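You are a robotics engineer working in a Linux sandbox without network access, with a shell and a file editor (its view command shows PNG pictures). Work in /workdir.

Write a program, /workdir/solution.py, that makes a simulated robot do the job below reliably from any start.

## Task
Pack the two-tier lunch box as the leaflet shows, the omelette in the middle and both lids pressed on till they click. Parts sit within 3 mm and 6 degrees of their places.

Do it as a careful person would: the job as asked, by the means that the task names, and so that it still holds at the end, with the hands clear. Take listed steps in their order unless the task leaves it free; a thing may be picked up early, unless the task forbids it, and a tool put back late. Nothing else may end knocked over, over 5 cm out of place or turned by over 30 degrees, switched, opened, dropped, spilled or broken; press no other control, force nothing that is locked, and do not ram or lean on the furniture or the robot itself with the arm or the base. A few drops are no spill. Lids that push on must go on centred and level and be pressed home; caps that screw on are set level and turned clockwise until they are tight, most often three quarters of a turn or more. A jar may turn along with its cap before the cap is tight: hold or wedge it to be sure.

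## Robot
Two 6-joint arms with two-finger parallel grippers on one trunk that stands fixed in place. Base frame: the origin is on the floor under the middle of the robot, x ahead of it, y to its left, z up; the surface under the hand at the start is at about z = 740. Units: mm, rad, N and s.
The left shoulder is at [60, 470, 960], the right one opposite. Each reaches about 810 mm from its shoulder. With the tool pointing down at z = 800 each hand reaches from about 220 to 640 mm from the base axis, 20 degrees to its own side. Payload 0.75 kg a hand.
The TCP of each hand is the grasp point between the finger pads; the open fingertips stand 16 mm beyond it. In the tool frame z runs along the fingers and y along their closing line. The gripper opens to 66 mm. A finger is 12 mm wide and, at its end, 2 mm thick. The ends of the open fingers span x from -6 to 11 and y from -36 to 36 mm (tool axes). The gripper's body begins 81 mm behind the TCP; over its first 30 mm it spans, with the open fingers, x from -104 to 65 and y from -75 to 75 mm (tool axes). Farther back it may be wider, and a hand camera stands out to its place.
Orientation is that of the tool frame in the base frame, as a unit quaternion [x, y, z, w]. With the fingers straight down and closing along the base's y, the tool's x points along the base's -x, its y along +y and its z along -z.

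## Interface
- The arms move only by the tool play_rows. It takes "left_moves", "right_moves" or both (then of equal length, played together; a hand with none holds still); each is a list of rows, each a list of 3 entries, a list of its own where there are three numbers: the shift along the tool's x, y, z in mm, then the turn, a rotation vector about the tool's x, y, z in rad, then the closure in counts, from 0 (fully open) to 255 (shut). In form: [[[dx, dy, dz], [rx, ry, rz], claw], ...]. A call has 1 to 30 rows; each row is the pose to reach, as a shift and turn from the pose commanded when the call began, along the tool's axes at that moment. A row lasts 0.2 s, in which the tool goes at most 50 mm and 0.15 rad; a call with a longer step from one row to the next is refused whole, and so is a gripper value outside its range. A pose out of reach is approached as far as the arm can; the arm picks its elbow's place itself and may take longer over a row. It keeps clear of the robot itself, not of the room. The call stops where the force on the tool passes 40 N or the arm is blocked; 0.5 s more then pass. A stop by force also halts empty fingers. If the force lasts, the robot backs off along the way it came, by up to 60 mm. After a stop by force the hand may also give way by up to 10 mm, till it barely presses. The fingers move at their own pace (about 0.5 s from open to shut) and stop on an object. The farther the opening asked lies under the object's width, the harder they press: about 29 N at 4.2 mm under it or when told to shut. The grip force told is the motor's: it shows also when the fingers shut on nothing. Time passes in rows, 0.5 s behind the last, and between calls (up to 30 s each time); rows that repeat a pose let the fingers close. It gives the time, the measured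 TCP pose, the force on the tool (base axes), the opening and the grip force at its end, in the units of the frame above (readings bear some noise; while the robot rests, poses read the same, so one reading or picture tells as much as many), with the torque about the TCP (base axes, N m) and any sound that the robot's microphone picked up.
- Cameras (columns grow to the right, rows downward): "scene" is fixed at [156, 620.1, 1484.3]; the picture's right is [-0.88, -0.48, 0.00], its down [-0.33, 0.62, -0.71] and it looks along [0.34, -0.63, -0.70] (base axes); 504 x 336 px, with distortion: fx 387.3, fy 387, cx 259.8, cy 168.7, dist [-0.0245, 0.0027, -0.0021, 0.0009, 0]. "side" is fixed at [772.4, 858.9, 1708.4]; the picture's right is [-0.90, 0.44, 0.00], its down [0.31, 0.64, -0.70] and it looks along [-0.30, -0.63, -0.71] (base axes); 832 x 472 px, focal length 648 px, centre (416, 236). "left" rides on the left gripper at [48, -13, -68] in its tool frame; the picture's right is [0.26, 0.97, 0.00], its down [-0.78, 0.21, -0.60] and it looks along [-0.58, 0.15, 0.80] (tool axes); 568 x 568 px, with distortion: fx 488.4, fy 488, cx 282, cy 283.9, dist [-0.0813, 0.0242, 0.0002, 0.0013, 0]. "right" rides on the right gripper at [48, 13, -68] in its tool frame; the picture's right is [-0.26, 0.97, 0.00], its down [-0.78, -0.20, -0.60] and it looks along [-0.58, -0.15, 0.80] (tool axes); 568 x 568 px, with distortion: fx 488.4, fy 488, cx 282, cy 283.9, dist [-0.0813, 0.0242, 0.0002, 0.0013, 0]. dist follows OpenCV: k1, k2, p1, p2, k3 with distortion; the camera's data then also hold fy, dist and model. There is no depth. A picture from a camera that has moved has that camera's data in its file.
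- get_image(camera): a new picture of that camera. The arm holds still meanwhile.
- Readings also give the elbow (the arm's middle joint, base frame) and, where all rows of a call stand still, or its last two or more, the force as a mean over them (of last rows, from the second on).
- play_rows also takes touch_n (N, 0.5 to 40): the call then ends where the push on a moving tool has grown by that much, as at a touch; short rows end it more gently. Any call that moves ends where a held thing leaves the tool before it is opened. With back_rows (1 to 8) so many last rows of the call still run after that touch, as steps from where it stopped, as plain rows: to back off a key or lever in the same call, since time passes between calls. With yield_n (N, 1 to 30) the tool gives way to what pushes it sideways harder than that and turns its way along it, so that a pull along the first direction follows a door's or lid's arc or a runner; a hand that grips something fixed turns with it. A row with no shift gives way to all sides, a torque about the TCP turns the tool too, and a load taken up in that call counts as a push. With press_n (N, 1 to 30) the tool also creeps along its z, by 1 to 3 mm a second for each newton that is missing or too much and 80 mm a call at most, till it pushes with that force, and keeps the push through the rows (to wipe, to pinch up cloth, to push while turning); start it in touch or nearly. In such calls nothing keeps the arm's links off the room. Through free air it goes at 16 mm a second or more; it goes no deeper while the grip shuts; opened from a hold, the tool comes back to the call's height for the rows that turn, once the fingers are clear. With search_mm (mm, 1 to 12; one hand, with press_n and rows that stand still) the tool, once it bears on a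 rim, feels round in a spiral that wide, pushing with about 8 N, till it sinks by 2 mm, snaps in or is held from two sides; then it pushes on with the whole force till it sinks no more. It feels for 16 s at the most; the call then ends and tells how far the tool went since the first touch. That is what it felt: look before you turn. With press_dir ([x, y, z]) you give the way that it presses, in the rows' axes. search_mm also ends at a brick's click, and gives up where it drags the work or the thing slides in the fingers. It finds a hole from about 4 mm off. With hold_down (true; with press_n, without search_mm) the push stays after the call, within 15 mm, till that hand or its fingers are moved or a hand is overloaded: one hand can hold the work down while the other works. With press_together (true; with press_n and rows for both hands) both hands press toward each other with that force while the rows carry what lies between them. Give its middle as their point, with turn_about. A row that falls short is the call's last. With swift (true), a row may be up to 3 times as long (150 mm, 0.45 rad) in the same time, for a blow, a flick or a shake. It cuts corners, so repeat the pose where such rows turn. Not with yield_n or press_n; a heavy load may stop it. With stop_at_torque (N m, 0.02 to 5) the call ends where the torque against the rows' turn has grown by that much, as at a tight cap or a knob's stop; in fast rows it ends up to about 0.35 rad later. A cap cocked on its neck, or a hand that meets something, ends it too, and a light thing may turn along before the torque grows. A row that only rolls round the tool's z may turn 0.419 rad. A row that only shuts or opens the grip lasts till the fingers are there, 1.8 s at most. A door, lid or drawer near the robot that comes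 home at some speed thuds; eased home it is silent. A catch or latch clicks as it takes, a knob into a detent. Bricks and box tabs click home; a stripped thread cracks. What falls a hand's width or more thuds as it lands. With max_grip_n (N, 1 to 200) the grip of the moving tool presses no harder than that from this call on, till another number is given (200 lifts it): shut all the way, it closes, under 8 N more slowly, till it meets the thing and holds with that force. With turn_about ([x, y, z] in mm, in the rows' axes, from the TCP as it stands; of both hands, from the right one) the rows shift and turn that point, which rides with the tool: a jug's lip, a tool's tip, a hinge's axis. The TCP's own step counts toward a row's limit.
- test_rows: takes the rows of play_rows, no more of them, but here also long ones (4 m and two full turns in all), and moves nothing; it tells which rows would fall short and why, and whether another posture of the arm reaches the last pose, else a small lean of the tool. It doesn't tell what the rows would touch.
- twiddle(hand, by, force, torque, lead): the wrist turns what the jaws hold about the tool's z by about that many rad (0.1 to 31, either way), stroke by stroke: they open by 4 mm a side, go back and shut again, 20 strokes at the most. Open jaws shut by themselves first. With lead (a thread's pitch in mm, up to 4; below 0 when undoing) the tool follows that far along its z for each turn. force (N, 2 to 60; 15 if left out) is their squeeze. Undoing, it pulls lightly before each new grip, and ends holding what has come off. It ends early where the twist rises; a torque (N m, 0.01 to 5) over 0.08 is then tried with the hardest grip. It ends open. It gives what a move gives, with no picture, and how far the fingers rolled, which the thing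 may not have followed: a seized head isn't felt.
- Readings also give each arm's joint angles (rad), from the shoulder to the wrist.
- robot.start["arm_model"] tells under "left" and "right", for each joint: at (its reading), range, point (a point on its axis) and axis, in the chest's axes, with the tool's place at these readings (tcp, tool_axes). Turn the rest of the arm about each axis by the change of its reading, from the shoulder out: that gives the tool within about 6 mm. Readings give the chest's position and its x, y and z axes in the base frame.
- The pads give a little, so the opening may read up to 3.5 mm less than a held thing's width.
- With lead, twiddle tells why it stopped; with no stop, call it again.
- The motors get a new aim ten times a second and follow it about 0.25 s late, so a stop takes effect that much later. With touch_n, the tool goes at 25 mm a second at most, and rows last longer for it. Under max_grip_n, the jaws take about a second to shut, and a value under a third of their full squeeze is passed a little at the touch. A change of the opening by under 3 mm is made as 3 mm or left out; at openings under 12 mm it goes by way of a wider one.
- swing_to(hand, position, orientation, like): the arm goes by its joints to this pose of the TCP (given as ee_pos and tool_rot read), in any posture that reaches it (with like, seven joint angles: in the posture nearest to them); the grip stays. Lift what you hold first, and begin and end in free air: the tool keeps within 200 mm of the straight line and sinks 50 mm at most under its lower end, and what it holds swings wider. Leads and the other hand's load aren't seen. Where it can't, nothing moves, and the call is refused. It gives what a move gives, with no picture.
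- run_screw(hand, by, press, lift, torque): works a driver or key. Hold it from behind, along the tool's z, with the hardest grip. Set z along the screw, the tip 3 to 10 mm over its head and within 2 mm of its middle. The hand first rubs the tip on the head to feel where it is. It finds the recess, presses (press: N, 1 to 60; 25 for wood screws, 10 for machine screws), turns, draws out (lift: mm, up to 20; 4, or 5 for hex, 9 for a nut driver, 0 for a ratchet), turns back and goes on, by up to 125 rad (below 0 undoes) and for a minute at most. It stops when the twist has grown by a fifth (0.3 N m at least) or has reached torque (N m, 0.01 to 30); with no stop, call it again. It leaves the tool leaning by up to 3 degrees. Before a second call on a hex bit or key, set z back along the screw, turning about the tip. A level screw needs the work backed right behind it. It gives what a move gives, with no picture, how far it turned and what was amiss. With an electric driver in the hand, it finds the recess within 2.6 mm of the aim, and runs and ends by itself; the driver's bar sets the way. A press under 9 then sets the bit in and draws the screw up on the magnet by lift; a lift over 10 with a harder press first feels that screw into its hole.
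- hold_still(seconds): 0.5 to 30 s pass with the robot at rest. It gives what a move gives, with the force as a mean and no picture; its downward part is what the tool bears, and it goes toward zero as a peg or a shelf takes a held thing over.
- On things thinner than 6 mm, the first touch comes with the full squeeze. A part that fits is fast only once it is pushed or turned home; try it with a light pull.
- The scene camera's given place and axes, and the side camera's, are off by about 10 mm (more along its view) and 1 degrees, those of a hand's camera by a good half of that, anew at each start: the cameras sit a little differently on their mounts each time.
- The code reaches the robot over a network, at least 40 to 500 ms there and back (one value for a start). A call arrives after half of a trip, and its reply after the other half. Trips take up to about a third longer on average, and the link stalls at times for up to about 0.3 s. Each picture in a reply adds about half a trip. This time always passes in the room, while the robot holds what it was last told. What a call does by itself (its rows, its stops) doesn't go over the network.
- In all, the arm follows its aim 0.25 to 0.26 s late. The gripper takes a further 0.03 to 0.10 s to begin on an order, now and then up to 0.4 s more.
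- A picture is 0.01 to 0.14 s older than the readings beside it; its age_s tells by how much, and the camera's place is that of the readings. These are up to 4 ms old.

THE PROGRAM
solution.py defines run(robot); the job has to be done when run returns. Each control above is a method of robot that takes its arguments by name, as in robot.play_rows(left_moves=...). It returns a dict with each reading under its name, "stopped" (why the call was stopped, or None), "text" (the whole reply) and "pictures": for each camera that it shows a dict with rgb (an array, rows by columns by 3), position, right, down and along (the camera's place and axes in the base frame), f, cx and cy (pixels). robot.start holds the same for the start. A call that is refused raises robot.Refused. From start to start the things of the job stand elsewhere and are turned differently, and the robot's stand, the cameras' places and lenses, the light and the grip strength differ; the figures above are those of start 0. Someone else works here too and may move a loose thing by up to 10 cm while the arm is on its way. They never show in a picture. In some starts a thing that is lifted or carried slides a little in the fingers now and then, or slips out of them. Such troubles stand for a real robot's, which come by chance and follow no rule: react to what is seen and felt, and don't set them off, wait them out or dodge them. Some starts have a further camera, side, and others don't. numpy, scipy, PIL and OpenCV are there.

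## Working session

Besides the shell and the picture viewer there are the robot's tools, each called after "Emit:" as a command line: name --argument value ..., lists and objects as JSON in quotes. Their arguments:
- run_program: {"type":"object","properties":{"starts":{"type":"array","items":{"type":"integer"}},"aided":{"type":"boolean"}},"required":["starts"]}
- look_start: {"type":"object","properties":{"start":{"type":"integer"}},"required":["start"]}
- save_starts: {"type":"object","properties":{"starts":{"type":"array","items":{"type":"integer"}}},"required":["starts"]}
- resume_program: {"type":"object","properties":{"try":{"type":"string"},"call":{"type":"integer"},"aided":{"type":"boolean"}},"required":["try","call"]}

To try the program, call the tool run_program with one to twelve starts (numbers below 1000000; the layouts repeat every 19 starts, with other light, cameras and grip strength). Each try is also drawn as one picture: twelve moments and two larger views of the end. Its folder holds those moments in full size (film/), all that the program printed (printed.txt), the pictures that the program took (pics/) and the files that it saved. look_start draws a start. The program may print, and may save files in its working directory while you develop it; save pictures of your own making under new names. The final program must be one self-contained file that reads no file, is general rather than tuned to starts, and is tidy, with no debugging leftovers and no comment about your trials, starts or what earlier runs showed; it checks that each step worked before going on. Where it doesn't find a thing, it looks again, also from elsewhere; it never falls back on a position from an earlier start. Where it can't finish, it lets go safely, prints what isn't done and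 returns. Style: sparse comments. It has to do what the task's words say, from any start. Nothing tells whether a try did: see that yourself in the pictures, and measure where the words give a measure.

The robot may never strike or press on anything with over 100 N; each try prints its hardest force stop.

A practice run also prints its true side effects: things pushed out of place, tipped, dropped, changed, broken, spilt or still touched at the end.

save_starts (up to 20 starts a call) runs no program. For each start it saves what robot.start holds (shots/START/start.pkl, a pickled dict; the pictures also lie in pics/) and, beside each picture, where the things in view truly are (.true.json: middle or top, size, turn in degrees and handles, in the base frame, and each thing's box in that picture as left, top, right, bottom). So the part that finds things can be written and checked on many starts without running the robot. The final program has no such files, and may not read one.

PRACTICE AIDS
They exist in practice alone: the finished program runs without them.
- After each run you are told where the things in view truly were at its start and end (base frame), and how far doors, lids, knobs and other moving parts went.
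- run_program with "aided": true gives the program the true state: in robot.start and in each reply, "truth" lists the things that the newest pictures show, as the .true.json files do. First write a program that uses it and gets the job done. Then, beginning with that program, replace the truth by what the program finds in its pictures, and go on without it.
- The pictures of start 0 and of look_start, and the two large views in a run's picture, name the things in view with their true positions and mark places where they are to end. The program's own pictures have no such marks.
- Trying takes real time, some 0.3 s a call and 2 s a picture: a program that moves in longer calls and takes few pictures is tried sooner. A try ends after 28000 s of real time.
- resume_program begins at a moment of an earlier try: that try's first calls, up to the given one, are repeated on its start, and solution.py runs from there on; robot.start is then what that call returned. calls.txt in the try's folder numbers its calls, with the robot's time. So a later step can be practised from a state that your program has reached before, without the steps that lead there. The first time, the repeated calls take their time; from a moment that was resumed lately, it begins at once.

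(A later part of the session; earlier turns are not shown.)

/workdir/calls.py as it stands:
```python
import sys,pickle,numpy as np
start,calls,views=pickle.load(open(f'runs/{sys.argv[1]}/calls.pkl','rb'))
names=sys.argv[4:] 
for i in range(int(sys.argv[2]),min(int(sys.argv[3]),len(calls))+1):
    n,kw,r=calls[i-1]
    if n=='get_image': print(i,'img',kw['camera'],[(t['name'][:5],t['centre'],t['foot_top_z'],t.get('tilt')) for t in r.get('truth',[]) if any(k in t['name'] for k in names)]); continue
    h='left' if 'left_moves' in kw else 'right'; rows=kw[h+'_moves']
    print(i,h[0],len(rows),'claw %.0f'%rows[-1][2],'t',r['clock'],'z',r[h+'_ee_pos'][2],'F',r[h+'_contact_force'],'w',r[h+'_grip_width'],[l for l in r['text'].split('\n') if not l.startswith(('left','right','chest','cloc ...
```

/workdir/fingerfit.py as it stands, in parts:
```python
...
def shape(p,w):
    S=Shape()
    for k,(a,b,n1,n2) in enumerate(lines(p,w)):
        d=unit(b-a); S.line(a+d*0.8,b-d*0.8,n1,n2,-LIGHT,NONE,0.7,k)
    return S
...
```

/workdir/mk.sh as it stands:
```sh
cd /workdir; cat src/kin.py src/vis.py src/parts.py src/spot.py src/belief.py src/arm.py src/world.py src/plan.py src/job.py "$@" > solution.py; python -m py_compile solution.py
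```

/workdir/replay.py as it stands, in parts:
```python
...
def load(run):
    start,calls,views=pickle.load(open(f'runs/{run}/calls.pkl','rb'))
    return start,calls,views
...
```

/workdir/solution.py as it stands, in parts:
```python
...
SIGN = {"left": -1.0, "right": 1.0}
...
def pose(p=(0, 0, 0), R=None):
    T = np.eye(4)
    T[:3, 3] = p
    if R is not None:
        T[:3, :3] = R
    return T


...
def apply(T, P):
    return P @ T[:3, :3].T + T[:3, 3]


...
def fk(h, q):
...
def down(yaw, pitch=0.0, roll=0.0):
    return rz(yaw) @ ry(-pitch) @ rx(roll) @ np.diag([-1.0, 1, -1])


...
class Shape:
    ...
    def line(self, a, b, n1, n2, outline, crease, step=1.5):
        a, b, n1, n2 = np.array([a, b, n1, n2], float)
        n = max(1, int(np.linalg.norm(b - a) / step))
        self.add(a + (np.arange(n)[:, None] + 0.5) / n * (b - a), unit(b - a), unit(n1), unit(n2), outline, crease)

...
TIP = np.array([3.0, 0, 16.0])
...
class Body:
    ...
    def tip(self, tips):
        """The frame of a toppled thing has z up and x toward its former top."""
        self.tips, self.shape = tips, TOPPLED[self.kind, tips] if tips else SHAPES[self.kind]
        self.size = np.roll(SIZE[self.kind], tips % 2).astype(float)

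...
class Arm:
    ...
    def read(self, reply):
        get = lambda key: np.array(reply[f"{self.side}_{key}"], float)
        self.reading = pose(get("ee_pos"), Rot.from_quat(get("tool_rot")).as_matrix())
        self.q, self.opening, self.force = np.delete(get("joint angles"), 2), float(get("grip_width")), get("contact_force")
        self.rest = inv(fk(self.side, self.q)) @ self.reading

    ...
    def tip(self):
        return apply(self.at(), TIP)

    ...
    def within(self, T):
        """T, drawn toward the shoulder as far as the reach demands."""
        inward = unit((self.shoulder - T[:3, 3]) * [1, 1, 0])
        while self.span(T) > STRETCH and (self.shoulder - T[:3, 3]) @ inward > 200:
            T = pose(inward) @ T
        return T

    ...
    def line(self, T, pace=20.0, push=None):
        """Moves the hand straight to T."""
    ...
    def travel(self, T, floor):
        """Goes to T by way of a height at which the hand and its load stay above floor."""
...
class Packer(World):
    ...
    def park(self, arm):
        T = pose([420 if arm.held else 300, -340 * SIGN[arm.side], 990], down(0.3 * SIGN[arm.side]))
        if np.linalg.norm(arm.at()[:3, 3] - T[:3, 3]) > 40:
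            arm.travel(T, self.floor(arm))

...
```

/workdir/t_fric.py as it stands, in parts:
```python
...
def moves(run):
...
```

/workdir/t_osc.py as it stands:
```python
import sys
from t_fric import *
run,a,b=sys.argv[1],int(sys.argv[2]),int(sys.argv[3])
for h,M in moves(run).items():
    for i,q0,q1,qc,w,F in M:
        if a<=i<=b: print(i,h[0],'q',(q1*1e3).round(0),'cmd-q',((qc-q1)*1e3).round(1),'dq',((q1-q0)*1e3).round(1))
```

```bash
cd /workdir; awk -F'[][]' '$2>=100 && $2<=131' runs/018_start87/log.txt | cut -c1-200; echo; awk -F'[][]' '$2>=352 && $2<=385' runs/018_start80/log.txt | cut -c1-200
```

```text
[100]     settle 2 [[0.3, 1.1, -0.1]]
[101]    down z 746.1 err [ 0.4  0.9  0.1  0.1 -0.1 -0.1] F [-6.3  5.2  1.9] open 65.9
[101]     settle 0 [[0.4, 0.9, 0.1]]
[102]    gripped z 744.9 err [ 1.1  0.2 -1.1  0.  -0.3 -0.2] F [ 6.7 -4.2  5.3] open 57.5
[104] look left inner*:0.85  | inner true [517.0, 96.0, 772.0] 117.0 tilt 0 d [-5.8  1.8 -0.4]
[104]    in hand [   2.7    0.    21.1   -0.  -179.9   -0.2] [-0.3 -0.1  5.1]
[109] look left inner*:0.86  | inner true [366.0, 9.0, 815.0] 150.0 tilt 0 d [-5.6  1.7 -0.3]
[109]    in hand [   2.6    0.    21.1   -0.  -179.9   -0.1] [-0.4 -0.   5.1]
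[110] look right rice*:0.67 inner*:0.77 bean:0.70  | rice true [367.0, 8.0, 761.0] 150.0 tilt 0 d [-6.2  1.7 -0. ] | inner true [366.0, 9.0, 815.0] 150.0 tilt 0 d [-5.8  1.8 -0.2]
[110]    gaps [[-1.2, 0.7, 30.0], [-1.1, 0.7, 30.5], [-1.2, 0.7, 29.1], [-1.1, 0.7, 29.6]]
[112] look left inner*:0.86  | inner true [367.0, 10.0, 800.0] 150.0 tilt 0 d [-6.2  1.4 -0.6]
[112]    in hand [   2.5    0.    21.    -0.  -179.8    0. ] [-0.5 -0.   5. ]
[113] look right rice*:0.65 inner*:0.77 bean:0.70  | rice true [367.0, 8.0, 761.0] 150.0 tilt 0 d [-6.1  1.8 -0. ] | inner true [367.0, 10.0, 799.0] 150.0 tilt 0 d [-6.2  1.1  0.6]
[113]    gaps [[-0.8, 1.3, 14.3], [-0.7, 1.3, 14.8], [-0.8, 0.9, 14.5], [-0.7, 0.9, 15.0]]
[114]     settle 1 [[0.3, 0.5, -1.2], [0.3, 0.5, -1.1], [0.2, 0.4, -0.5], [0.2, 0.4, -0.3]]
[115]    lower 1 [[0.7, -0.2, 1.0], [0.9, -0.2, 1.0], [0.7, -0.8, 2.1], [0.9, -0.8, 2.2]] z 782.6 err [ 0.4 -0.8  1.6 -0.2 -0.4 -0.2] F [-0.3 -1.5  1.1] open 57.5
[116]    lower -4 [[1.2, 0.0, 0.2], [1.3, 0.0, 0.2], [1.2, -0.2, 1.8], [1.3, -0.2, 1.8]] z 782.0 err [ 1.  -0.7  1.  -0.3 -0.4 -0.1] F [-0.9 -0.7  9.5] open 57.5
[117]    eased z 782.4 err [ 1.  -0.7  1.4 -0.3 -0.5 -0.1] F [-0.2 -1.5  1.6] open 57.5
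[118] look left inner*:0.86  | inner true [367.0, 8.0, 786.0] 150.0 tilt 0 d [-5.1  1.2  0.3]
[118]    in hand [   2.6    0.    21.    -0.  -179.2    0.1] [-0.5 -0.   5. ]
[119] look right rice*:0.82 inner*:0.85 bean:0.71  | rice true [367.0, 8.0, 761.0] 150.0 tilt 0 d [-5.7  1.8 -0. ] | inner true [367.0, 8.0, 786.0] 150.0 tilt 0 d [-5.2  1.2  0.6]
[119]    gaps end 0 [[0.7, -0.2, 1.5], [0.7, -0.2, 1.5], [0.7, -0.3, 1.7], [0.7, -0.3, 1.7]]
[120]    press 10 z 782.0 err [ 0.7 -0.7  3.  -0.3 -0.5  0. ] F [-0.1 -0.3 13.5] open 57.5
[121]    press 15 z 781.9 err [ 0.7 -0.9  2.9 -0.1 -0.4 -0.1] F [-3.5  3.5 18.7] open 57.5
[122]    press 20 z 781.7 err [ 0.4 -0.9  2.6 -0.4 -0.4 -0.1] F [ 2.8 -5.2 25.7] open 57.5
[123]    press 25 z 781.7 err [ 0.4 -0.9  2.6 -0.4 -0.4 -0.1] F [-3.1  3.9 26.2] open 57.5
[124]    eased z 782.2 err [ 0.6 -0.9  3.2 -0.3 -0.5 -0.1] F [ 2.6 -4.3  2.2] open 57.5
[125] look left inner*:0.86  | inner true [368.0, 8.0, 786.0] 150.0 tilt 0 d [-6.1  0.8  0.3]
[125]    in hand [   2.7    0.    20.9   -0.1 -178.6    0.2] [-0.4 -0.   4.9]
[126]    >> None ['heard: snap']
[129] look left inner*:0.92 rice*:- omelette:0.75  | rice true [367.0, 8.0, 761.0] 150.0 tilt 0 d [-5.7  2.1 -0. ] | inner true [368.0, 8.0, 786.0] 150.0 tilt 0 d [-6.1  1.4  0.9]
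[130] look right inner*:0.88 rice*:0.81 upper:0.79 bean:0.71  | rice true [367.0, 8.0, 761.0] 150.0 tilt 0 d [-5.3  1.8 -0. ] | inner true [368.0, 8.0, 786.0] 150.0 tilt 0 d [-5.9  1.1  0.9]
[130]    placed inner [True, True] [ 0.7 -0.4  1.9  0.4  0.1  0.1]
[130] site (np.float64(239.0), np.float64(-405.0)) False []
[130] fetch upper left 14.852725110884094 [  3.   0.  30.   0. 180.   0.]

[352] look right lid*:0.95  | lid true [637.0, -101.0, 754.0] -86.0 tilt 0 d [-3.3 -7.2  0. ]
[354] look right lid*:0.93  | lid true [637.0, -101.0, 754.0] -86.0 tilt 0 d [-3.3 -7.1  0. ]
[359]     settle 4 [[-0.1, -1.4, -1.2]]
[360]    tow z 770.3 err [-0.6 -1.1  2.3 -0.3  0.5 -0.3] F [-5.9 -3.2  9.5] open 26.4
[362]    towed z 770.9 err [ 0.1  0.7  2.9  0.3 -0.1 -0.1] F [6.5 3.3 3.4] open 26.4
[366]    spot lid [ 587. -135.  -90.] 0.90 0.86 0.86 350
[366]    new lid [ 591.3 -134.9  -87.1] 1.127869111124945
[366] look right  
[366] fetch lid right 41.818968260960006 [  26.8    0.    22.3   -0.  -166.    -0. ]
[369]     chi lid 27.2 [-2.4  5.   0.5  0.   0.   0.2]
[369] look right lid*:0.73  | lid true [596.0, -127.0, 754.0] -87.0 tilt 0 d [-0.1 -5.6  0. ]
[370]    >> stopped in row 7 (right hand): the force on the tool passed its limit at 40 N (the readings are from after the stop); the commanded pose is now the measured one ['stops so far: 1, the hard
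[370] TROUBLE the right arm: stopped in row 7 (right hand): the force on the tool passed its limit at 40 N (the readings are from after the stop); the commanded pose is now the measured one
[371]    >> None ['stops so far: 1, the hardest at 40 N']
[372]    >> None ['stops so far: 1, the hardest at 40 N']
[373]    >> None ['stops so far: 1, the hardest at 40 N']
[373] site (np.float64(284.0), np.float64(-363.0)) False []
[373] fetch lid right 45.22231571605212 [  22.7   -0.    24.1 -177.3    0.    31.3]
[374]    >> None ['stops so far: 1, the hardest at 40 N']
[375]    >> None ['stops so far: 1, the hardest at 40 N']
[376]    >> None ['stops so far: 1, the hardest at 40 N']
[377] look right lid*:0.62  | lid true [596.0, -127.0, 754.0] -87.0 tilt 0 d [-1.9 -5.1  0. ]
[378]    >> None ['stops so far: 1, the hardest at 40 N']
[379] look right lid*:0.74  | lid true [596.0, -127.0, 754.0] -87.0 tilt 0 d [-3.  -5.2  0. ]
[380]    >> None ['stops so far: 1, the hardest at 40 N']
[380]     settle 0 [[0.3, -0.2, -2.5]]
[381]    >> None ['stops so far: 1, the hardest at 40 N']
[381]    down z 749.9 err [ 2.4  0.6  1.8  0.2 -0.8 -0.2] F [-9.5 -3.8  2.2] open 66.0
[382]    >> None ['stops so far: 1, the hardest at 40 N']
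[383]    >> None ['stops so far: 1, the hardest at 40 N']
[384]    >> None ['stops so far: 1, the hardest at 40 N']
[384]     settle 3 [[-0.3, -0.2, 0.5]]
[385]    >> None ['stops so far: 1, the hardest at 40 N']
[385]    gripped z 749.9 err [ 2.2  0.9  1.8  0.2 -0.1 -0.1] F [5.7 2.  2.4] open 57.0
```

```bash
cd /workdir; export OMP_NUM_THREADS=1 OPENBLAS_NUM_THREADS=1; python calls.py 018_start80 364 381 lunch | cut -c1-200; python t_osc.py 018_start80 350 385; cat replay.py; cat t_elbow.py
```

```text
364 r 7 claw 0 t 661.4 z 923.4 F [-1.2, 0.4, -3.2] w 66.0 []
365 r 10 claw 0 t 664.1 z 974.4 F [-6.5, -6.0, -1.9] w 66.0 []
366 img right [('lunch', [596.0, -127.0, 754.0], [740.0, 768.0], 0)]
367 r 19 claw 0 t 669.5 z 902.2 F [-8.8, -4.3, -0.4] w 66.0 []
368 r 4 claw 0 t 671.0 z 856.9 F [5.2, 2.1, 0.8] w 66.0 []
369 img right [('lunch', [596.0, -127.0, 754.0], [740.0, 768.0], 0)]
370 r 7 claw 0 t 673.9 z 873.2 F [-6.8, -2.7, -0.6] w 66.0 ['stops so far: 1, the hardest at 40 N', 'stopped in row 7 (right hand): the force on the tool passed its limit at 40 N (the readings are fro
371 l 3 claw 0 t 675.2 z 988.7 F [-0.6, 0.5, 0.2] w 66.0 ['stops so far: 1, the hardest at 40 N']
372 r 3 claw 0 t 676.5 z 871.9 F [2.7, 2.1, 0.9] w 66.0 ['stops so far: 1, the hardest at 40 N']
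373 r 28 claw 0 t 682.8 z 916.1 F [12.0, 5.2, 0.7] w 66.0 ['stops so far: 1, the hardest at 40 N']
374 r 30 claw 0 t 689.6 z 891.0 F [3.7, 2.0, -0.7] w 66.0 ['stops so far: 1, the hardest at 40 N']
375 r 4 claw 0 t 691.1 z 905.2 F [3.9, 3.0, 0.5] w 66.0 ['stops so far: 1, the hardest at 40 N']
376 r 4 claw 0 t 692.7 z 860.4 F [-8.9, -4.1, 0.9] w 66.0 ['stops so far: 1, the hardest at 40 N']
377 img right [('lunch', [596.0, -127.0, 754.0], [740.0, 768.0], 0)]
378 r 7 claw 0 t 695.2 z 803.2 F [2.3, 1.1, 1.0] w 66.0 ['stops so far: 1, the hardest at 40 N']
379 img right [('lunch', [596.0, -127.0, 754.0], [740.0, 768.0], 0)]
380 r 4 claw 0 t 697.3 z 792.6 F [4.4, 0.9, 1.5] w 66.0 ['stops so far: 1, the hardest at 40 N']
381 r 8 claw 0 t 699.6 z 769.9 F [-9.5, -3.8, 2.2] w 66.0 ['stops so far: 1, the hardest at 40 N']
371 l q [ 482. -264. 2093.  -10. 1300.  157.] cmd-q [  2.5   5.9  -1.6 -10.2   2.9  13.6] dq [0. 0. 0. 0. 0. 0.]
350 r q [565. 913. 717.  33. 949. -10.] cmd-q [ -0.8 -42.7  51.3  -5.  -37.    3.2] dq [-482.  -47.  248.  -56. -592.  536.]
351 r q [571. 944. 813.  30. 819.  -5.] cmd-q [  1.9  -9.8  39.3  -1.9 -28.9  -4.3] dq [   6.   31.   96.   -3. -130.    5.]
353 r q [ 571. 1014.  880.   37.  684.   -9.] cmd-q [ -2.8  -4.   16.8 -10.1 -12.5  -1.8] dq [   0.   70.   67.    7. -135.   -4.]
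355 r q [ 571. 1021.  883.   31.  677.   -7.] cmd-q [ -4.    1.    0.2  -5.  -17.9   2.8] dq [ 0.  7.  3. -6. -7.  2.]
356 r q [ 571. 1028.  880.   31.  672.   -3.] cmd-q [ -4.4   1.2  -2.   -8.2 -14.   -0.5] dq [ 0.  7. -3.  0. -5.  4.]
357 r q [ 571. 1038.  864.   31.  677.  -16.] cmd-q [ -4.9  -5.    9.4 -11.4 -17.    2.5] dq [  0.  10. -16.   0.   5. -13.]
358 r q [ 571. 1038.  867.   30.  674.  -16.] cmd-q [ -5.3 -32.3  21.5 -13.6 -16.9  15.7] dq [ 0.  0.  3. -1. -3.  0.]
359 r q [ 571. 1037.  869.   12.  674.    5.] cmd-q [ -5.7 -32.5  12.5   1.6 -16.7  -1. ] dq [  0.  -1.   2. -18.   0.  21.]
360 r q [ 571. 1045.  859.   19.  679.    2.] cmd-q [ -5.9  13.4  23.4   3.8 -22.8 -11.2] dq [  0.   8. -10.   7.   5.  -3.]
361 r q [ 571.  834. 1292.   24.  449.   -3.] cmd-q [ -2.5 -12.2  28.   -1.5  -6.7  -5.5] dq [   0. -211.  433.    5. -230.   -5.]
362 r q [ 571.  819. 1325.   24.  428.   -3.] cmd-q [ -2.5 -12.5  28.   -1.1  -4.3  -6.2] dq [  0. -15.  33.   0. -21.   0.]
363 r q [ 569.  757. 1328.   35.  485.   -5.] cmd-q [ -0.9 -28.3   0.7 -10.6 -11.2  -0.3] dq [ -2. -62.   3.  11.  57.  -2.]
364 r q [ 569.  606. 1241.   33.  723.    5.] cmd-q [ -3.  -25.2  -6.5  -4.3  -6.9  -3.7] dq [   0. -151.  -87.   -2.  238.   10.]
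365 r q [ 674.  668.  848.   49. 1618.  403.] cmd-q [  7.6  -6.1  20.5  -5.1 -16.3   5.2] dq [ 105.   62. -393.   16.  895.  398.]
367 r q [ 456. 1031.  438.  253. 1525. 1981.] cmd-q [ -5.8 -18.7  36.2  -1.7 -23.1  -4. ] dq [-218.  363. -410.  204.  -93. 1578.]
368 r q [ 457. 1127.  400.  255. 1463. 1972.] cmd-q [  1.8 -31.   60.3  -5.9 -29.3 -18.5] dq [  1.  96. -38.   2. -62.  -9.]
372 r q [ 457. 1119.  380.  257. 1384. 1944.] cmd-q [ 0.5 -4.2  3.2 -1.2  3.6  0.9] dq [0. 0. 0. 0. 0. 0.]
373 r q [ 456.  986.  496.  255. 1395. 1948.] cmd-q [ -3.9 -16.7 -13.6  -2.5  11.1   9.5] dq [  -1. -133.  116.   -2.   11.    4.]
374 r q [ 433. 1016.  525.  340. 1438. -916.] cmd-q [ -5.1  -8.8 -24.2   0.3  14.8  -2.8] dq [  -23.    30.    29.    85.    43. -2864.]
375 r q [  431.  1014.   485.   349.  1452. -1199.] cmd-q [ -5.1   7.  -14.4  -0.2  11.4  -4.9] dq [  -2.   -2.  -40.    9.   14. -283.]
376 r q [  431.  1075.   513.   353.  1370. -1227.] cmd-q [  4.3   9.1 -14.   -3.2   4.3  -5. ] dq [  0.  61.  28.   4. -82. -28.]
378 r q [  435.  1108.   641.   367.  1218. -1283.] cmd-q [ 4.3  6.7 -1.2 -4.3  9.5 -2.3] dq [   4.   33.  128.   14. -152.  -56.]
380 r q [  435.  1114.   663.   368.  1199. -1292.] cmd-q [-0.8 -2.   3.5  0.4  5.1 -0.2] dq [  0.   6.  22.   1. -19.  -9.]
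381 r q [  435.  1157.   654.   374.  1161. -1307.] cmd-q [-0.4  0.2 -2.2  0.2  0.9 -0.9] dq [  0.  43.  -9.   6. -38. -15.]
382 r q [  435.  1162.   654.   372.  1157. -1306.] cmd-q [-0.1 -2.7 -3.5 -0.2 10.8  7.5] dq [ 0.  5.  0. -2. -4.  1.]
383 r q [  435.  1159.   656.   374.  1157. -1306.] cmd-q [  0.  -20.9  -6.8   1.1  15.3   4.7] dq [ 0. -3.  2.  2.  0.  0.]
384 r q [  435.  1157.   658.   375.  1168. -1307.] cmd-q [  0.1   2.9 -10.8  -2.3   8.8   5.9] dq [ 0. -2.  2.  1. 11. -1.]
385 r q [  435.  1171.   625.   374.  1185. -1300.] cmd-q [  0.1 -11.1  22.2  -1.3  -8.2  -1.1] dq [  0.  14. -33.  -1.  17.   7.]
exec(open('dev.py').read())
log=lambda *a:None
debug_look=lambda *a:None
def load(run):
    start,calls,views=pickle.load(open(f'runs/{run}/calls.pkl','rb'))
    return start,calls,views
def decode(r):
    return {**r,'pictures':{c:{**p,'rgb':cv2.imdecode(p['rgb'],1)} for c,p in r['pictures'].items()}}
class Replay:
    def __init__(s,start): s.start=start; s.next=None
    def get_image(s,camera): return s.next
def all_truth(start,calls):
    TP=truth_poses(start.get('truth') or [])
    for n,kw,r in calls:
        if r.get('truth'):
            for k,T in truth_poses(r['truth']).items(): TP.setdefault(k,T)
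    return TP
def pictures(w,calls):
    for i,(n,kw,r) in enumerate(calls):
        for a in w.arms:
            if a.side+"_ee_pos" in r: a.read(r)
        if n=='get_image' and kw['camera'] in SIGN:
            w.arms[0].robot.next=decode(r); yield i,w.arms[kw['camera']=='right']
fmt=lambda T: untwist(T)*[1,1,1,57.3,57.3,57.3]
exec(open('replay.py').read())
import glob,re
np.set_printoptions(precision=1,suppress=True,linewidth=200)
out=[]
for d in sorted(sum([glob.glob(f'runs/{p}*') for p in sys.argv[1:]],[])):
    try: start,calls,views=load(d[5:])
    except Exception: continue
    L=open(d+'/log.txt').read().split('\n'); last=start
    for i,(name,kw,r) in enumerate(calls):
        if 'left_ee_pos' in r: last=r
        if name=='get_image':
            h=kw['camera']; q=last[h+'_joint angles']
            if q[3]<0.45:
                ls=[l for l in L if l.startswith(f'[{i+1}]') and 'spot' not in l]
                sc=[re.findall(r'\w+\*?:[\d.]+',l) for l in ls if ' look ' in l]
                if sc and sc[0]: out.append((q[3],f"{d[5:]} {i+1}{h[0]} q1 {q[1]:.2f} F {np.array(last[h+'_contact_force'])} {' '.join(sc[0][:3])} "+' '.join(' '.join(l.split()[1:4]) for l in ls if 'chi' in l)))
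for q,t in sorted(out): print(q,t)
```

```bash
cd /workdir; export OMP_NUM_THREADS=1 OPENBLAS_NUM_THREADS=1; cat desync.py t_drift.py; grep -ln swing_to src/*.py old/*/*.py old/*.py 2>/dev/null; python t_fric.py 018 017_start8 | cut -c1-150
```

```text
exec(open('replay.py').read())
for run in sys.argv[1:]:
  start,calls,views=load(run)
  for side in SIGN:
    C=tool(start,side); last=np.zeros(3); out=[]
    for i,(n,kw,r) in enumerate(calls):
        if side+'_moves' in kw:
            rows=kw[side+'_moves']; C=C@twist(np.r_[rows[-1][0],rows[-1][1]])
            if r['stopped']: C=tool(r,side)
            d=np.array(r[side+'_ee_pos'])-C[:3,3]
            if np.linalg.norm(d)>24: out.append((i+1,d.round().tolist()))
    if out: print(run,side,len(out),out[:3])
exec(open('replay.py').read())
import glob
np.set_printoptions(precision=1,suppress=True,linewidth=200)
for d in sorted(sum([glob.glob(f'runs/{p}*') for p in sys.argv[1:]],[])):
    try: start,calls,views=load(d[5:])
    except Exception: continue
    def rd(r,h): return pose(r[h+'_ee_pos'],Rot.from_quat(r[h+'_tool_rot']).as_matrix())
    def gv(p):
        u,_,vt=np.linalg.svd(np.array([p['right'],p['down'],p['along']],float).T); return pose(p['position'],u@vt)
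    M={h:inv(rd(start,h))@gv(start['pictures'][h]) for h in SIGN}; last=start; out=[];n=0
    for i,(name,kw,r) in enumerate(calls):
        if 'left_ee_pos' in r: last=r
        if name=='get_image':
            h=kw['camera']; e=fmt(inv(rd(last,h))@gv(r['pictures'][h])@inv(M[h])); n+=1
            if np.linalg.norm(e[:3])>1.0 or np.linalg.norm(e[3:])>.35: out.append(f"{i+1}{h[0]} {np.linalg.norm(e[:3]):.1f}mm {np.linalg.norm(e[3:]):.1f}d q2={last[h+'_joint angles'][3]:.2f}")
    print(d[5:],n,'; '.join(out)[:400])
017_start80 l 125 fric [ 3.5 17.1  2.1  2.1 -1.   2.5] bias [  0.6  21.  -19.3   0.5  12.3   1.1]
017_start80 r 134 fric [ 3.2 17.3  8.6 -0.9 -0.3  3.9] bias [  0.5  10.4 -10.9   2.5  10.5  -1.2]
017_start81 l 184 fric [ 3.  13.   6.5  1.1  1.7  3.4] bias [  0.5  15.6 -14.2  -4.8   7.4  -0.9]
017_start81 r 76 fric [ 4.9 14.6  7.4  1.3  2.1  4.2] bias [ 0.5 14.1 -9.3  6.6  8.7 -0.9]
017_start82 l 98 fric [ 3.2 14.7  7.7  1.3  0.3  2.6] bias [-0.5 12.5 -8.6 -1.6  7.7 -2.9]
017_start82 r 97 fric [ 2.8 12.8  3.8  1.8  0.3  2.8] bias [ 0.3 11.6 -9.9 -2.3  5.7  1.8]
017_start83 l 116 fric [ 4.4 14.7  9.4  3.3  1.1  2.7] bias [  1.3  16.  -14.8   0.1   7.2  -0.2]
017_start83 r 78 fric [ 4.3 11.7  4.2  0.5  0.6  0.9] bias [ 1.7  8.5 -7.4 -2.   5.3  2.1]
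017_start84 l 140 fric [ 5.3 14.   7.2  1.6  1.2  3.3] bias [  0.9  13.9 -10.8   4.6   9.   -0.9]
017_start84 r 68 fric [ 2.6 15.1  7.6  0.4  0.7  4.9] bias [  0.3  15.5 -14.8   3.9  10.8  -1. ]
017_start85 l 120 fric [ 3.8 14.8  5.6  1.  -0.2  3.3] bias [  0.   14.9 -11.9  -5.7   9.4   0.3]
017_start85 r 102 fric [ 3.7 13.1  4.5 -0.4  0.2  4.4] bias [ 0.7 13.6 -9.7  4.1  7.3 -0.6]
017_start86 l 69 fric [ 2.9 12.9  4.7  2.1 -0.8  5.9] bias [ -1.1  11.6 -12.   -0.4   9.   -2.2]
017_start86 r 127 fric [ 3.5 13.3  6.4  0.3  0.5  1.5] bias [-0.2 13.7 -9.3 -6.9  7.9  1. ]
017_start87 l 101 fric [ 3.5 14.3  2.5  1.9 -0.5  2. ] bias [-0.4  8.5 -7.5  3.1  2.4 -1.8]
017_start87 r 124 fric [ 5.  13.9  3.6  1.5  0.4  2.8] bias [ -0.1  20.8  -6.7 -16.4   4.4   0.3]
017_start88 l 97 fric [ 4.5 16.2 10.6  5.8  1.5  2.7] bias [  0.3  12.5 -10.4   3.2   8.   -1.1]
017_start88 r 84 fric [ 4.8 14.9  4.8  2.3 -1.   3.7] bias [  0.7  18.4 -17.2  -0.3   9.5  -1. ]
017_start89 l 91 fric [ 3.  12.2  6.7  0.8 -0.6  2.1] bias [ -1.2  14.5 -11.8  -4.1   9.4   0. ]
017_start89 r 119 fric [ 3.9 13.7  5.2  1.9 -0.1  2.7] bias [ -1.5  16.6 -13.5  -1.4   8.5  -0.4]
018_start73 l 98 fric [ 2.9 13.6  6.   1.5  0.4  3. ] bias [ 0.6 12.4 -8.7 -1.1  5.  -0.2]
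018_start73 r 80 fric [ 3.4 13.1  4.6  0.8  1.1  2.5] bias [ -1.   15.9 -10.7  -3.2   9.4  -2.1]
018_start77 l 83 fric [ 3.3 15.1  4.7  0.2 -0.5  2.4] bias [ 2.5 10.2 -0.5  1.9  0.7 -5.3]
018_start77 r 113 fric [ 5.2 11.9  4.8  1.4 -1.1  3.6] bias [-1.4  5.  -2.9 -2.7 -1.6 -2.4]
018_start79 l 98 fric [ 3.9 15.4  3.2 -2.2 -1.   1.3] bias [ 3.2  6.7 -1.7 -4.7 -3.6  1.5]
018_start79 r 161 fric [ 3.9 12.   5.9  0.7 -0.6  2.8] bias [ 2.1 10.5 -8.2 -0.2  6.3 -0.4]
018_start80 l 79 fric [ 3.9 15.5  6.3  3.9  0.1  3.1] bias [  0.9  15.8 -14.9   2.7  10.9  -0.6]
018_start80 r 119 fric [ 3.8 16.3 10.2  1.   0.9  4.4] bias [ -0.2  15.3 -11.3  -3.2  11.2   0.8]
018_start81 l 152 fric [ 2.5 13.4  6.1  1.6 -1.4  3.9] bias [ 1.1 11.1 -7.4 -2.3  7.3 -0. ]
018_start81 r 61 fric [ 3.9 15.8  3.4  1.7 -3.4  3.7] bias [  0.4  13.4 -14.8   6.6  13.7   0.9]
018_start87 l 100 fric [ 3.3 12.9  4.3 -0.4 -0.3  2.6] bias [  2.1   6.8  -2.9 -10.    0.4   1.1]
018_start87 r 132 fric [ 4.9 12.2  5.5  1.1  0.9  3. ] bias [  1.2  17.8  -3.  -10.9   0.2   0.3]
```

```bash
cd /workdir; cat src/exp7.py; cat > src/exp8.py <<'EOF'


def _run(robot):
    p = Packer(robot)
    for arm in p.arms:
        r = robot.swing_to(hand=arm.side, position=robot.start[arm.side + "_ee_pos"], orientation=robot.start[arm.side + "_tool_rot"],
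                           like=robot.start[arm.side + "_joint angles"])
        q = arm.q
        arm.read(r)
        print(arm.side, 'swing dq', ((arm.q - q) * 1e3).round(1), 't', r['clock'])
        arm.bias[:] = 0
    for arm in p.arms:
        s = -SIGN[arm.side]
        for x, y in ((350, 250), (480, 250), (560, 200), (600, 220)):
            T = arm.within(pose([x, s * y, 900], down(0)))
            arm.travel(T, 800)
            for d in ((0, 0, -10), (0, 0, 0), (-10, 0, 0), (0, 0, 0), (0, 8, 0), (0, 0, 0)):
                arm.line(pose(d) @ T, 6)
            print(arm.side, x, 'q2 %.2f' % arm.q[2], 'bias', (arm.bias * 1e3).round(1), 'err', (arm.tip() - apply(T, TIP)).round(1))
        p.park(arm)
EOF
cp solution.py old/solution_018.py; sh mk.sh src/dbg.py src/exp8.py
```

```text
def _run(robot):
    robot.start={**robot.start,'pictures':{c:robot.get_image(camera=c)['pictures'][c] for c in ('left','right')}}
    w=Packer(robot); a=w.arms[0]
    def tr():
        print([(t['centre'],t['foot_top_z'],t.get('tilt')) for t in robot.get_image(camera='right')['truth'] if 'inner' in t['name']])
    tr(); a.grip(0,max_grip_n=200)
    T=a.reading.copy(); T[2,3]=800
    a.line(raised(T,12),6); a.line(raised(T,-2),4,STILL)
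    for f in (5,10,15,20,25,30,34):
        a.line(raised(T,-2),4,-f*UP); print(f,a.reading[2,3],a.force[2],a.clicks)
    a.line(raised(T,40),6,STILL); tr()
```

Emit:
run_program --starts '[80,81,82]' --aided true

```text
start 80: the program ran to its end; ended at 105 s after 60 calls; force stops 0; side effects: none; picture: runs/019_start80/film.png
truly, at the start (base frame, mm): rice tier middle [513.0, -52.0, 761.0], turned 79.0 degrees; upper tier middle [625.0, 291.0, 756.0], turned -2.0 degrees; divider middle [436.0, 205.0, 770.0], turned 157.0 degrees; divider middle [419.0, 167.0, 770.0], turned 157.0 degrees; bean cup middle [361.0, 76.0, 761.0], turned 138.0 degrees; omelette cup middle [386.0, -174.0, 761.0], turned 155.0 degrees; tomato cup middle [346.0, -277.0, 761.0], turned -78.0 degrees; inner lid middle [606.0, 142.0, 749.0], turned 171.0 degrees; lunch box lid middle [637.0, -101.0, 754.0], turned -86.0 degrees; divider rack middle [428.0, 186.0, 751.0], turned -113.0 degrees; filter spout middle [425.0, 378.0, 811.0], turned -90.0 degrees; spout stand middle [425.0, 425.0, 753.0], turned -90.0 degrees; cartridge stopper middle [425.0, 465.0, 771.0], turned 90.0 degrees
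truly, at the end (base frame, mm): rice tier middle [513.0, -52.0, 761.0], turned 79.0 degrees; upper tier middle [625.0, 291.0, 756.0], turned -2.0 degrees; divider middle [436.0, 205.0, 770.0], turned 157.0 degrees; divider middle [419.0, 167.0, 770.0], turned 157.0 degrees; bean cup middle [361.0, 76.0, 761.0], turned 138.0 degrees; omelette cup middle [386.0, -174.0, 761.0], turned 155.0 degrees; tomato cup middle [346.0, -277.0, 761.0], turned -78.0 degrees; inner lid middle [606.0, 142.0, 749.0], turned 171.0 degrees; lunch box lid middle [637.0, -101.0, 754.0], turned -86.0 degrees; filter spout middle [425.0, 378.0, 811.0], turned -90.0 degrees; cartridge stopper middle [425.0, 465.0, 771.0], turned 90.0 degrees; spout stand middle [425.0, 425.0, 753.0], turned -90.0 degrees; divider rack middle [428.0, 186.0, 751.0], turned -113.0 degrees; filter housing middle [600.0, 425.0, 805.0], turned 90.0 degrees; water filter base middle [554.0, 610.0, 769.0], turned -90.0 degrees
left swing dq [0. 7. 0. 2. 0. 0.] t 3.3
right swing dq [0. 5. 2. 0. 1. 0.] t 4.2
left 350 q2 1.94 bias [-0.5 15.6  5.6  0.   2.3 -2.5] err [-0.6  0.7 -2.6]
left 480 q2 1.44 bias [ 0.7 23.7  3.2 -0.4  5.4  0.7] err [-1.9 -0.3  0.1]
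left 560 q2 0.73 bias [-0.4 25.6 10.4  0.8  1.8 -2.8] err [-0.1 -0.4  1. ]
left 600 q2 0.49 bias [ 0.3 14.9 19.3 -0.4 -3.1 -0.1] err [-0.5  0.3 -2.5]
right 350 q2 1.94 bias [ 0.7 15.4  2.5  1.2  3.5 -0.5] err [-0.8  0.1  0.8]
right 480 q2 1.43 bias [-0.4 21.8  6.6  0.   2.  -0. ] err [-0.6 -0.7  0.2]
right 560 q2 0.73 bias [ 0.5 26.4  9.3  0.   0.   1.3] err [ 0.3 -0.2 -1.4]
right 600 q2 0.51 bias [-0.3 26.6  5.8  0.8 -0.1 -3.5] err [-0.6 -2.2 -0.1]

start 81: the program ran to its end; ended at 115 s after 60 calls; force stops 0; side effects: none; picture: runs/019_start81/film.png
truly, at the start (base frame, mm): rice tier middle [504.0, 16.0, 761.0], turned 93.0 degrees; upper tier middle [600.0, 375.0, 756.0], turned -97.0 degrees; divider middle [508.0, 261.0, 770.0], turned 151.0 degrees; divider middle [487.0, 225.0, 770.0], turned 151.0 degrees; bean cup middle [415.0, 27.0, 761.0], turned 171.0 degrees; omelette cup middle [381.0, 110.0, 761.0], turned 35.0 degrees; tomato cup middle [333.0, -27.0, 761.0], turned -3.0 degrees; inner lid middle [613.0, 175.0, 749.0], turned 96.0 degrees; lunch box lid middle [632.0, -100.0, 754.0], turned -72.0 degrees; divider rack middle [497.0, 243.0, 751.0], turned -119.0 degrees; filter spout middle [425.0, 528.0, 811.0], turned -90.0 degrees; leaflet middle [807.0, 152.0, 873.0], turned -89.0 degrees
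truly, at the end (base frame, mm): rice tier middle [504.0, 16.0, 761.0], turned 93.0 degrees; upper tier middle [600.0, 375.0, 756.0], turned -97.0 degrees; divider middle [508.0, 261.0, 770.0], turned 151.0 degrees; divider middle [487.0, 225.0, 770.0], turned 151.0 degrees; bean cup middle [415.0, 27.0, 761.0], turned 171.0 degrees; omelette cup middle [381.0, 110.0, 761.0], turned 35.0 degrees; tomato cup middle [333.0, -27.0, 761.0], turned -3.0 degrees; inner lid middle [613.0, 175.0, 749.0], turned 96.0 degrees; lunch box lid middle [632.0, -100.0, 754.0], turned -72.0 degrees; filter spout middle [425.0, 528.0, 811.0], turned -90.0 degrees; divider rack middle [497.0, 243.0, 751.0], turned -119.0 degrees; brass flame ring middle [465.0, -530.0, 747.0], turned 90.0 degrees; spout stand middle [425.0, 575.0, 753.0], turned -90.0 degrees; cartridge stopper middle [425.0, 615.0, 771.0], turned 90.0 degrees; burner head middle [465.0, -625.0, 755.0], turned 90.0 degrees; filter housing middle [600.0, 575.0, 805.0], turned 90.0 degrees
left swing dq [0. 9. 2. 0. 4. 0.] t 4.2
right swing dq [ 0.  5.  2.  2. -2.  0.] t 5.2
left 350 q2 1.95 bias [-1.3 13.1  7.4  0.8  2.  -1.7] err [-1.3  2.7 -2.8]
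left 480 q2 1.44 bias [-0.9 23.2  7.1  0.8  2.4 -4.1] err [-1.1  0.2 -1.2]
left 560 q2 0.71 bias [ 0.4 31.1 -0.1 -1.2  6.6  1.2] err [ 0.3 -2.7  2.6]
left 600 q2 0.43 bias [-0.9 31.9  5.6  0.8  2.7 -2.5] err [-0.4 -1.4  0.5]
right 350 q2 1.94 bias [ 0.7 16.2  7.7  1.2  0.5 -0.5] err [-0.7  0.4  0.4]
right 480 q2 1.43 bias [-0.4 22.6  6.6  2.4  1.4 -3.2] err [-0.4  0.1  1. ]
right 560 q2 0.73 bias [-1.9 26.6  8.2  3.2 -0.6 -1.9] err [-1.2  0.4 -3.2]
right 600 q2 0.43 bias [ 0.1 29.6  9.6  2.8 -0.1 -2.7] err [ 1.3  1.9 -1. ]

start 82: the program ran to its end; ended at 100 s after 60 calls; force stops 0; side effects: none; picture: runs/019_start82/film.png
truly, at the start (base frame, mm): rice tier middle [583.0, -23.0, 761.0], turned -14.0 degrees; upper tier middle [533.0, 316.0, 756.0], turned 172.0 degrees; divider middle [317.0, 169.0, 770.0], turned -177.0 degrees; divider middle [319.0, 127.0, 770.0], turned -177.0 degrees; bean cup middle [300.0, -103.0, 761.0], turned -160.0 degrees; omelette cup middle [399.0, -30.0, 761.0], turned 22.0 degrees; tomato cup middle [607.0, -138.0, 761.0], turned -109.0 degrees; inner lid middle [530.0, 185.0, 749.0], turned -158.0 degrees; lunch box lid middle [520.0, -262.0, 754.0], turned 83.0 degrees; divider rack middle [318.0, 148.0, 751.0], turned -87.0 degrees; filter spout middle [375.0, 428.0, 811.0], turned -90.0 degrees; spout stand middle [375.0, 475.0, 753.0], turned -90.0 degrees
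truly, at the end (base frame, mm): rice tier middle [583.0, -23.0, 761.0], turned -14.0 degrees; upper tier middle [533.0, 316.0, 756.0], turned 172.0 degrees; divider middle [317.0, 169.0, 770.0], turned -177.0 degrees; divider middle [319.0, 127.0, 770.0], turned -177.0 degrees; bean cup middle [300.0, -103.0, 761.0], turned -160.0 degrees; omelette cup middle [399.0, -30.0, 761.0], turned 22.0 degrees; tomato cup middle [607.0, -138.0, 761.0], turned -109.0 degrees; inner lid middle [530.0, 185.0, 749.0], turned -158.0 degrees; lunch box lid middle [520.0, -262.0, 754.0], turned 83.0 degrees; filter spout middle [375.0, 428.0, 811.0], turned -90.0 degrees; spout stand middle [375.0, 475.0, 753.0], turned -90.0 degrees; cartridge stopper middle [375.0, 515.0, 771.0], turned 90.0 degrees; divider rack middle [318.0, 148.0, 751.0], turned -87.0 degrees; filter housing middle [550.0, 475.0, 805.0], turned 90.0 degrees; brass flame ring middle [415.0, -630.0, 747.0], turned 90.0 degrees; water filter base middle [504.0, 660.0, 769.0], turned -90.0 degrees
left swing dq [ 0.  5.  3. -2.  0.  0.] t 3.5
right swing dq [ 0.  5.  5.  0. -1.  0.] t 4.3
left 350 q2 1.95 bias [-0.1 18.6  5.6  0.4  1.1 -0.9] err [-1.7  0.5 -2.8]
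left 480 q2 1.43 bias [-0.1 22.7  6.7  1.2  2.1 -3.3] err [-1.9  0.1 -1.2]
left 560 q2 0.72 bias [ 0.4 22.6 12.8  0.4 -2.1  1.2] err [-1. -2.  1.]
left 600 q2 0.46 bias [ 1.1 25.2 11.4  0.4  1.3  0.7] err [-0.3 -1.   0.7]
right 350 q2 1.94 bias [ 1.1 17.2  4.6 -0.4  2.   2.7] err [-1.4  0.9  2. ]
right 480 q2 1.43 bias [-2.  21.6  7.3  2.4  2.3 -5.2] err [-0.2 -0.2 -0.9]
right 560 q2 0.73 bias [ 0.5 25.1 10.  -0.   0.9  2.1] err [-1.4  1.1 -1.1]
right 600 q2 0.47 bias [ 0.9 23.6 14.1 -0.8 -1.9 -0.3] err [-0.7 -1.9 -3.2]
```

```bash
cd /workdir; export OMP_NUM_THREADS=1 OPENBLAS_NUM_THREADS=1; cp old/solution_018.py solution.py; cat > t_sag.py <<'EOF'
from t_fric import *
from scipy.optimize import least_squares
np.set_printoptions(precision=2)
D=[]
for d in sorted(sum([glob.glob(f'runs/{p}*') for p in sys.argv[1:]],[])):
    try: start,calls,views=load(d[5:])
    except Exception: continue
    first={h:next((i+1 for i,(n,kw,r) in enumerate(calls) if (h+'_moves' in kw and r['stopped']) or kw.get('hand')==h),1e9) for h in SIGN}
    for h,M in moves(d[5:]).items():
        for i,q0,q1,qc,w,F in M:
            if i>first[h] and q1[2]>0.5:
                g=lambda P:np.array([(apply(fk(h,q1+1e-4*np.eye(6)[j]),P)-apply(fk(h,q1),P))[2]*-1e4 for j in range(6)])
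                D.append((q1-qc,q1-q0,g(TIP),g(np.array([0,0,-100.])),np.abs(q1-q0).max(),q1))
e,dq,G,G2,big,Q=[np.array(x) for x in zip(*D)]
print(len(e))
for name,sel in (('small',big<0.06),('big',big>0.06)):
  for j in range(6):
    k=sel&(np.abs(dq[:,j])>0.002)
    for nm,A in (('const',np.c_[-np.sign(dq[k,j]),np.ones(k.sum())]),('tip',np.c_[-np.sign(dq[k,j]),G[k,j]/100]),('mid',np.c_[-np.sign(dq[k,j]),G2[k,j]/100]),('mid+c',np.c_[-np.sign(dq[k,j]),G2[k,j]/100,np.ones(k.sum())])):
        y=e[k,j]*1e3; r=least_squares(lambda x:A@x-y,np.zeros(A.shape[1]),loss='cauchy',f_scale=3)
        print(name,j,k.sum(),nm,r.x,'mad %.1f'%np.median(np.abs(r.fun)),end=' | ')
    print()
EOF
python t_sag.py 015 016 017 018 019
```

```text
1770
small 0 291 const [4.22 0.16] mad 1.7 | small 0 291 tip [4.25 0.  ] mad 1.7 | small 0 291 mid [4.25 0.  ] mad 1.7 | small 0 291 mid+c [ 4.22 -0.01  0.16] mad 1.7 | 
small 1 770 const [14.36  8.57] mad 5.4 | small 1 770 tip [14.15  1.6 ] mad 5.4 | small 1 770 mid [14.16  1.63] mad 5.4 | small 1 770 mid+c [ 13.84   3.53 -10.37] mad 5.1 | 
small 2 847 const [ 5.4  -1.26] mad 5.6 | small 2 847 tip [ 5.36 -0.47] mad 5.6 | small 2 847 mid [ 5.35 -0.5 ] mad 5.7 | small 2 847 mid+c [ 5.28 -1.75  3.4 ] mad 5.7 | 
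small 3 537 const [ 1.21 -3.98] mad 5.7 | small 3 537 tip [1.16 1.34] mad 7.3 | small 3 537 mid [1.16 3.27] mad 7.3 | small 3 537 mid+c [ 1.25 -3.93 -4.28] mad 6.0 | 
small 4 914 const [0.2  2.59] mad 4.7 | small 4 914 tip [0.38 4.87] mad 4.7 | small 4 914 mid [ 0.35 10.98] mad 4.7 | small 4 914 mid+c [0.15 5.15 2.26] mad 4.7 | 
small 5 546 const [ 3.06 -0.38] mad 3.1 | small 5 546 tip [   3.02 -330.24] mad 3.1 | small 5 546 mid [3.02 0.  ] mad 3.2 | small 5 546 mid+c [ 3.06 -0.   -0.38] mad 3.1 | 
big 0 455 const [ 3.16 -0.29] mad 2.5 | big 0 455 tip [3.24 0.  ] mad 2.5 | big 0 455 mid [3.24 0.  ] mad 2.5 | big 0 455 mid+c [ 3.16  0.   -0.29] mad 2.5 | 
big 1 679 const [11.72  4.29] mad 5.9 | big 1 679 tip [11.73  0.95] mad 5.7 | big 1 679 mid [11.76  0.96] mad 5.5 | big 1 679 mid+c [ 12.23   6.42 -27.41] mad 4.4 | 
big 2 678 const [6.83 3.43] mad 6.1 | big 2 678 tip [6.76 1.23] mad 6.1 | big 2 678 mid [6.83 1.26] mad 6.1 | big 2 678 mid+c [ 6.7   3.99 -7.74] mad 6.0 | 
big 3 547 const [ 1.33 -1.12] mad 5.8 | big 3 547 tip [1.04 2.14] mad 6.1 | big 3 547 mid [1.04 4.56] mad 6.1 | big 3 547 mid+c [ 1.27  2.83 -1.03] mad 5.9 | 
big 4 683 const [ 0.64 -0.88] mad 5.4 | big 4 683 tip [0.66 0.44] mad 5.2 | big 4 683 mid [0.67 0.71] mad 5.2 | big 4 683 mid+c [ 0.61  0.63 -0.87] mad 5.4 | 
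big 5 608 const [ 4.91 -1.01] mad 3.7 | big 5 608 tip [  4.9  907.22] mad 3.7 | big 5 608 mid [4.96 0.  ] mad 3.8 | big 5 608 mid+c [ 4.91 -0.03 -1.01] mad 3.7 | 
```

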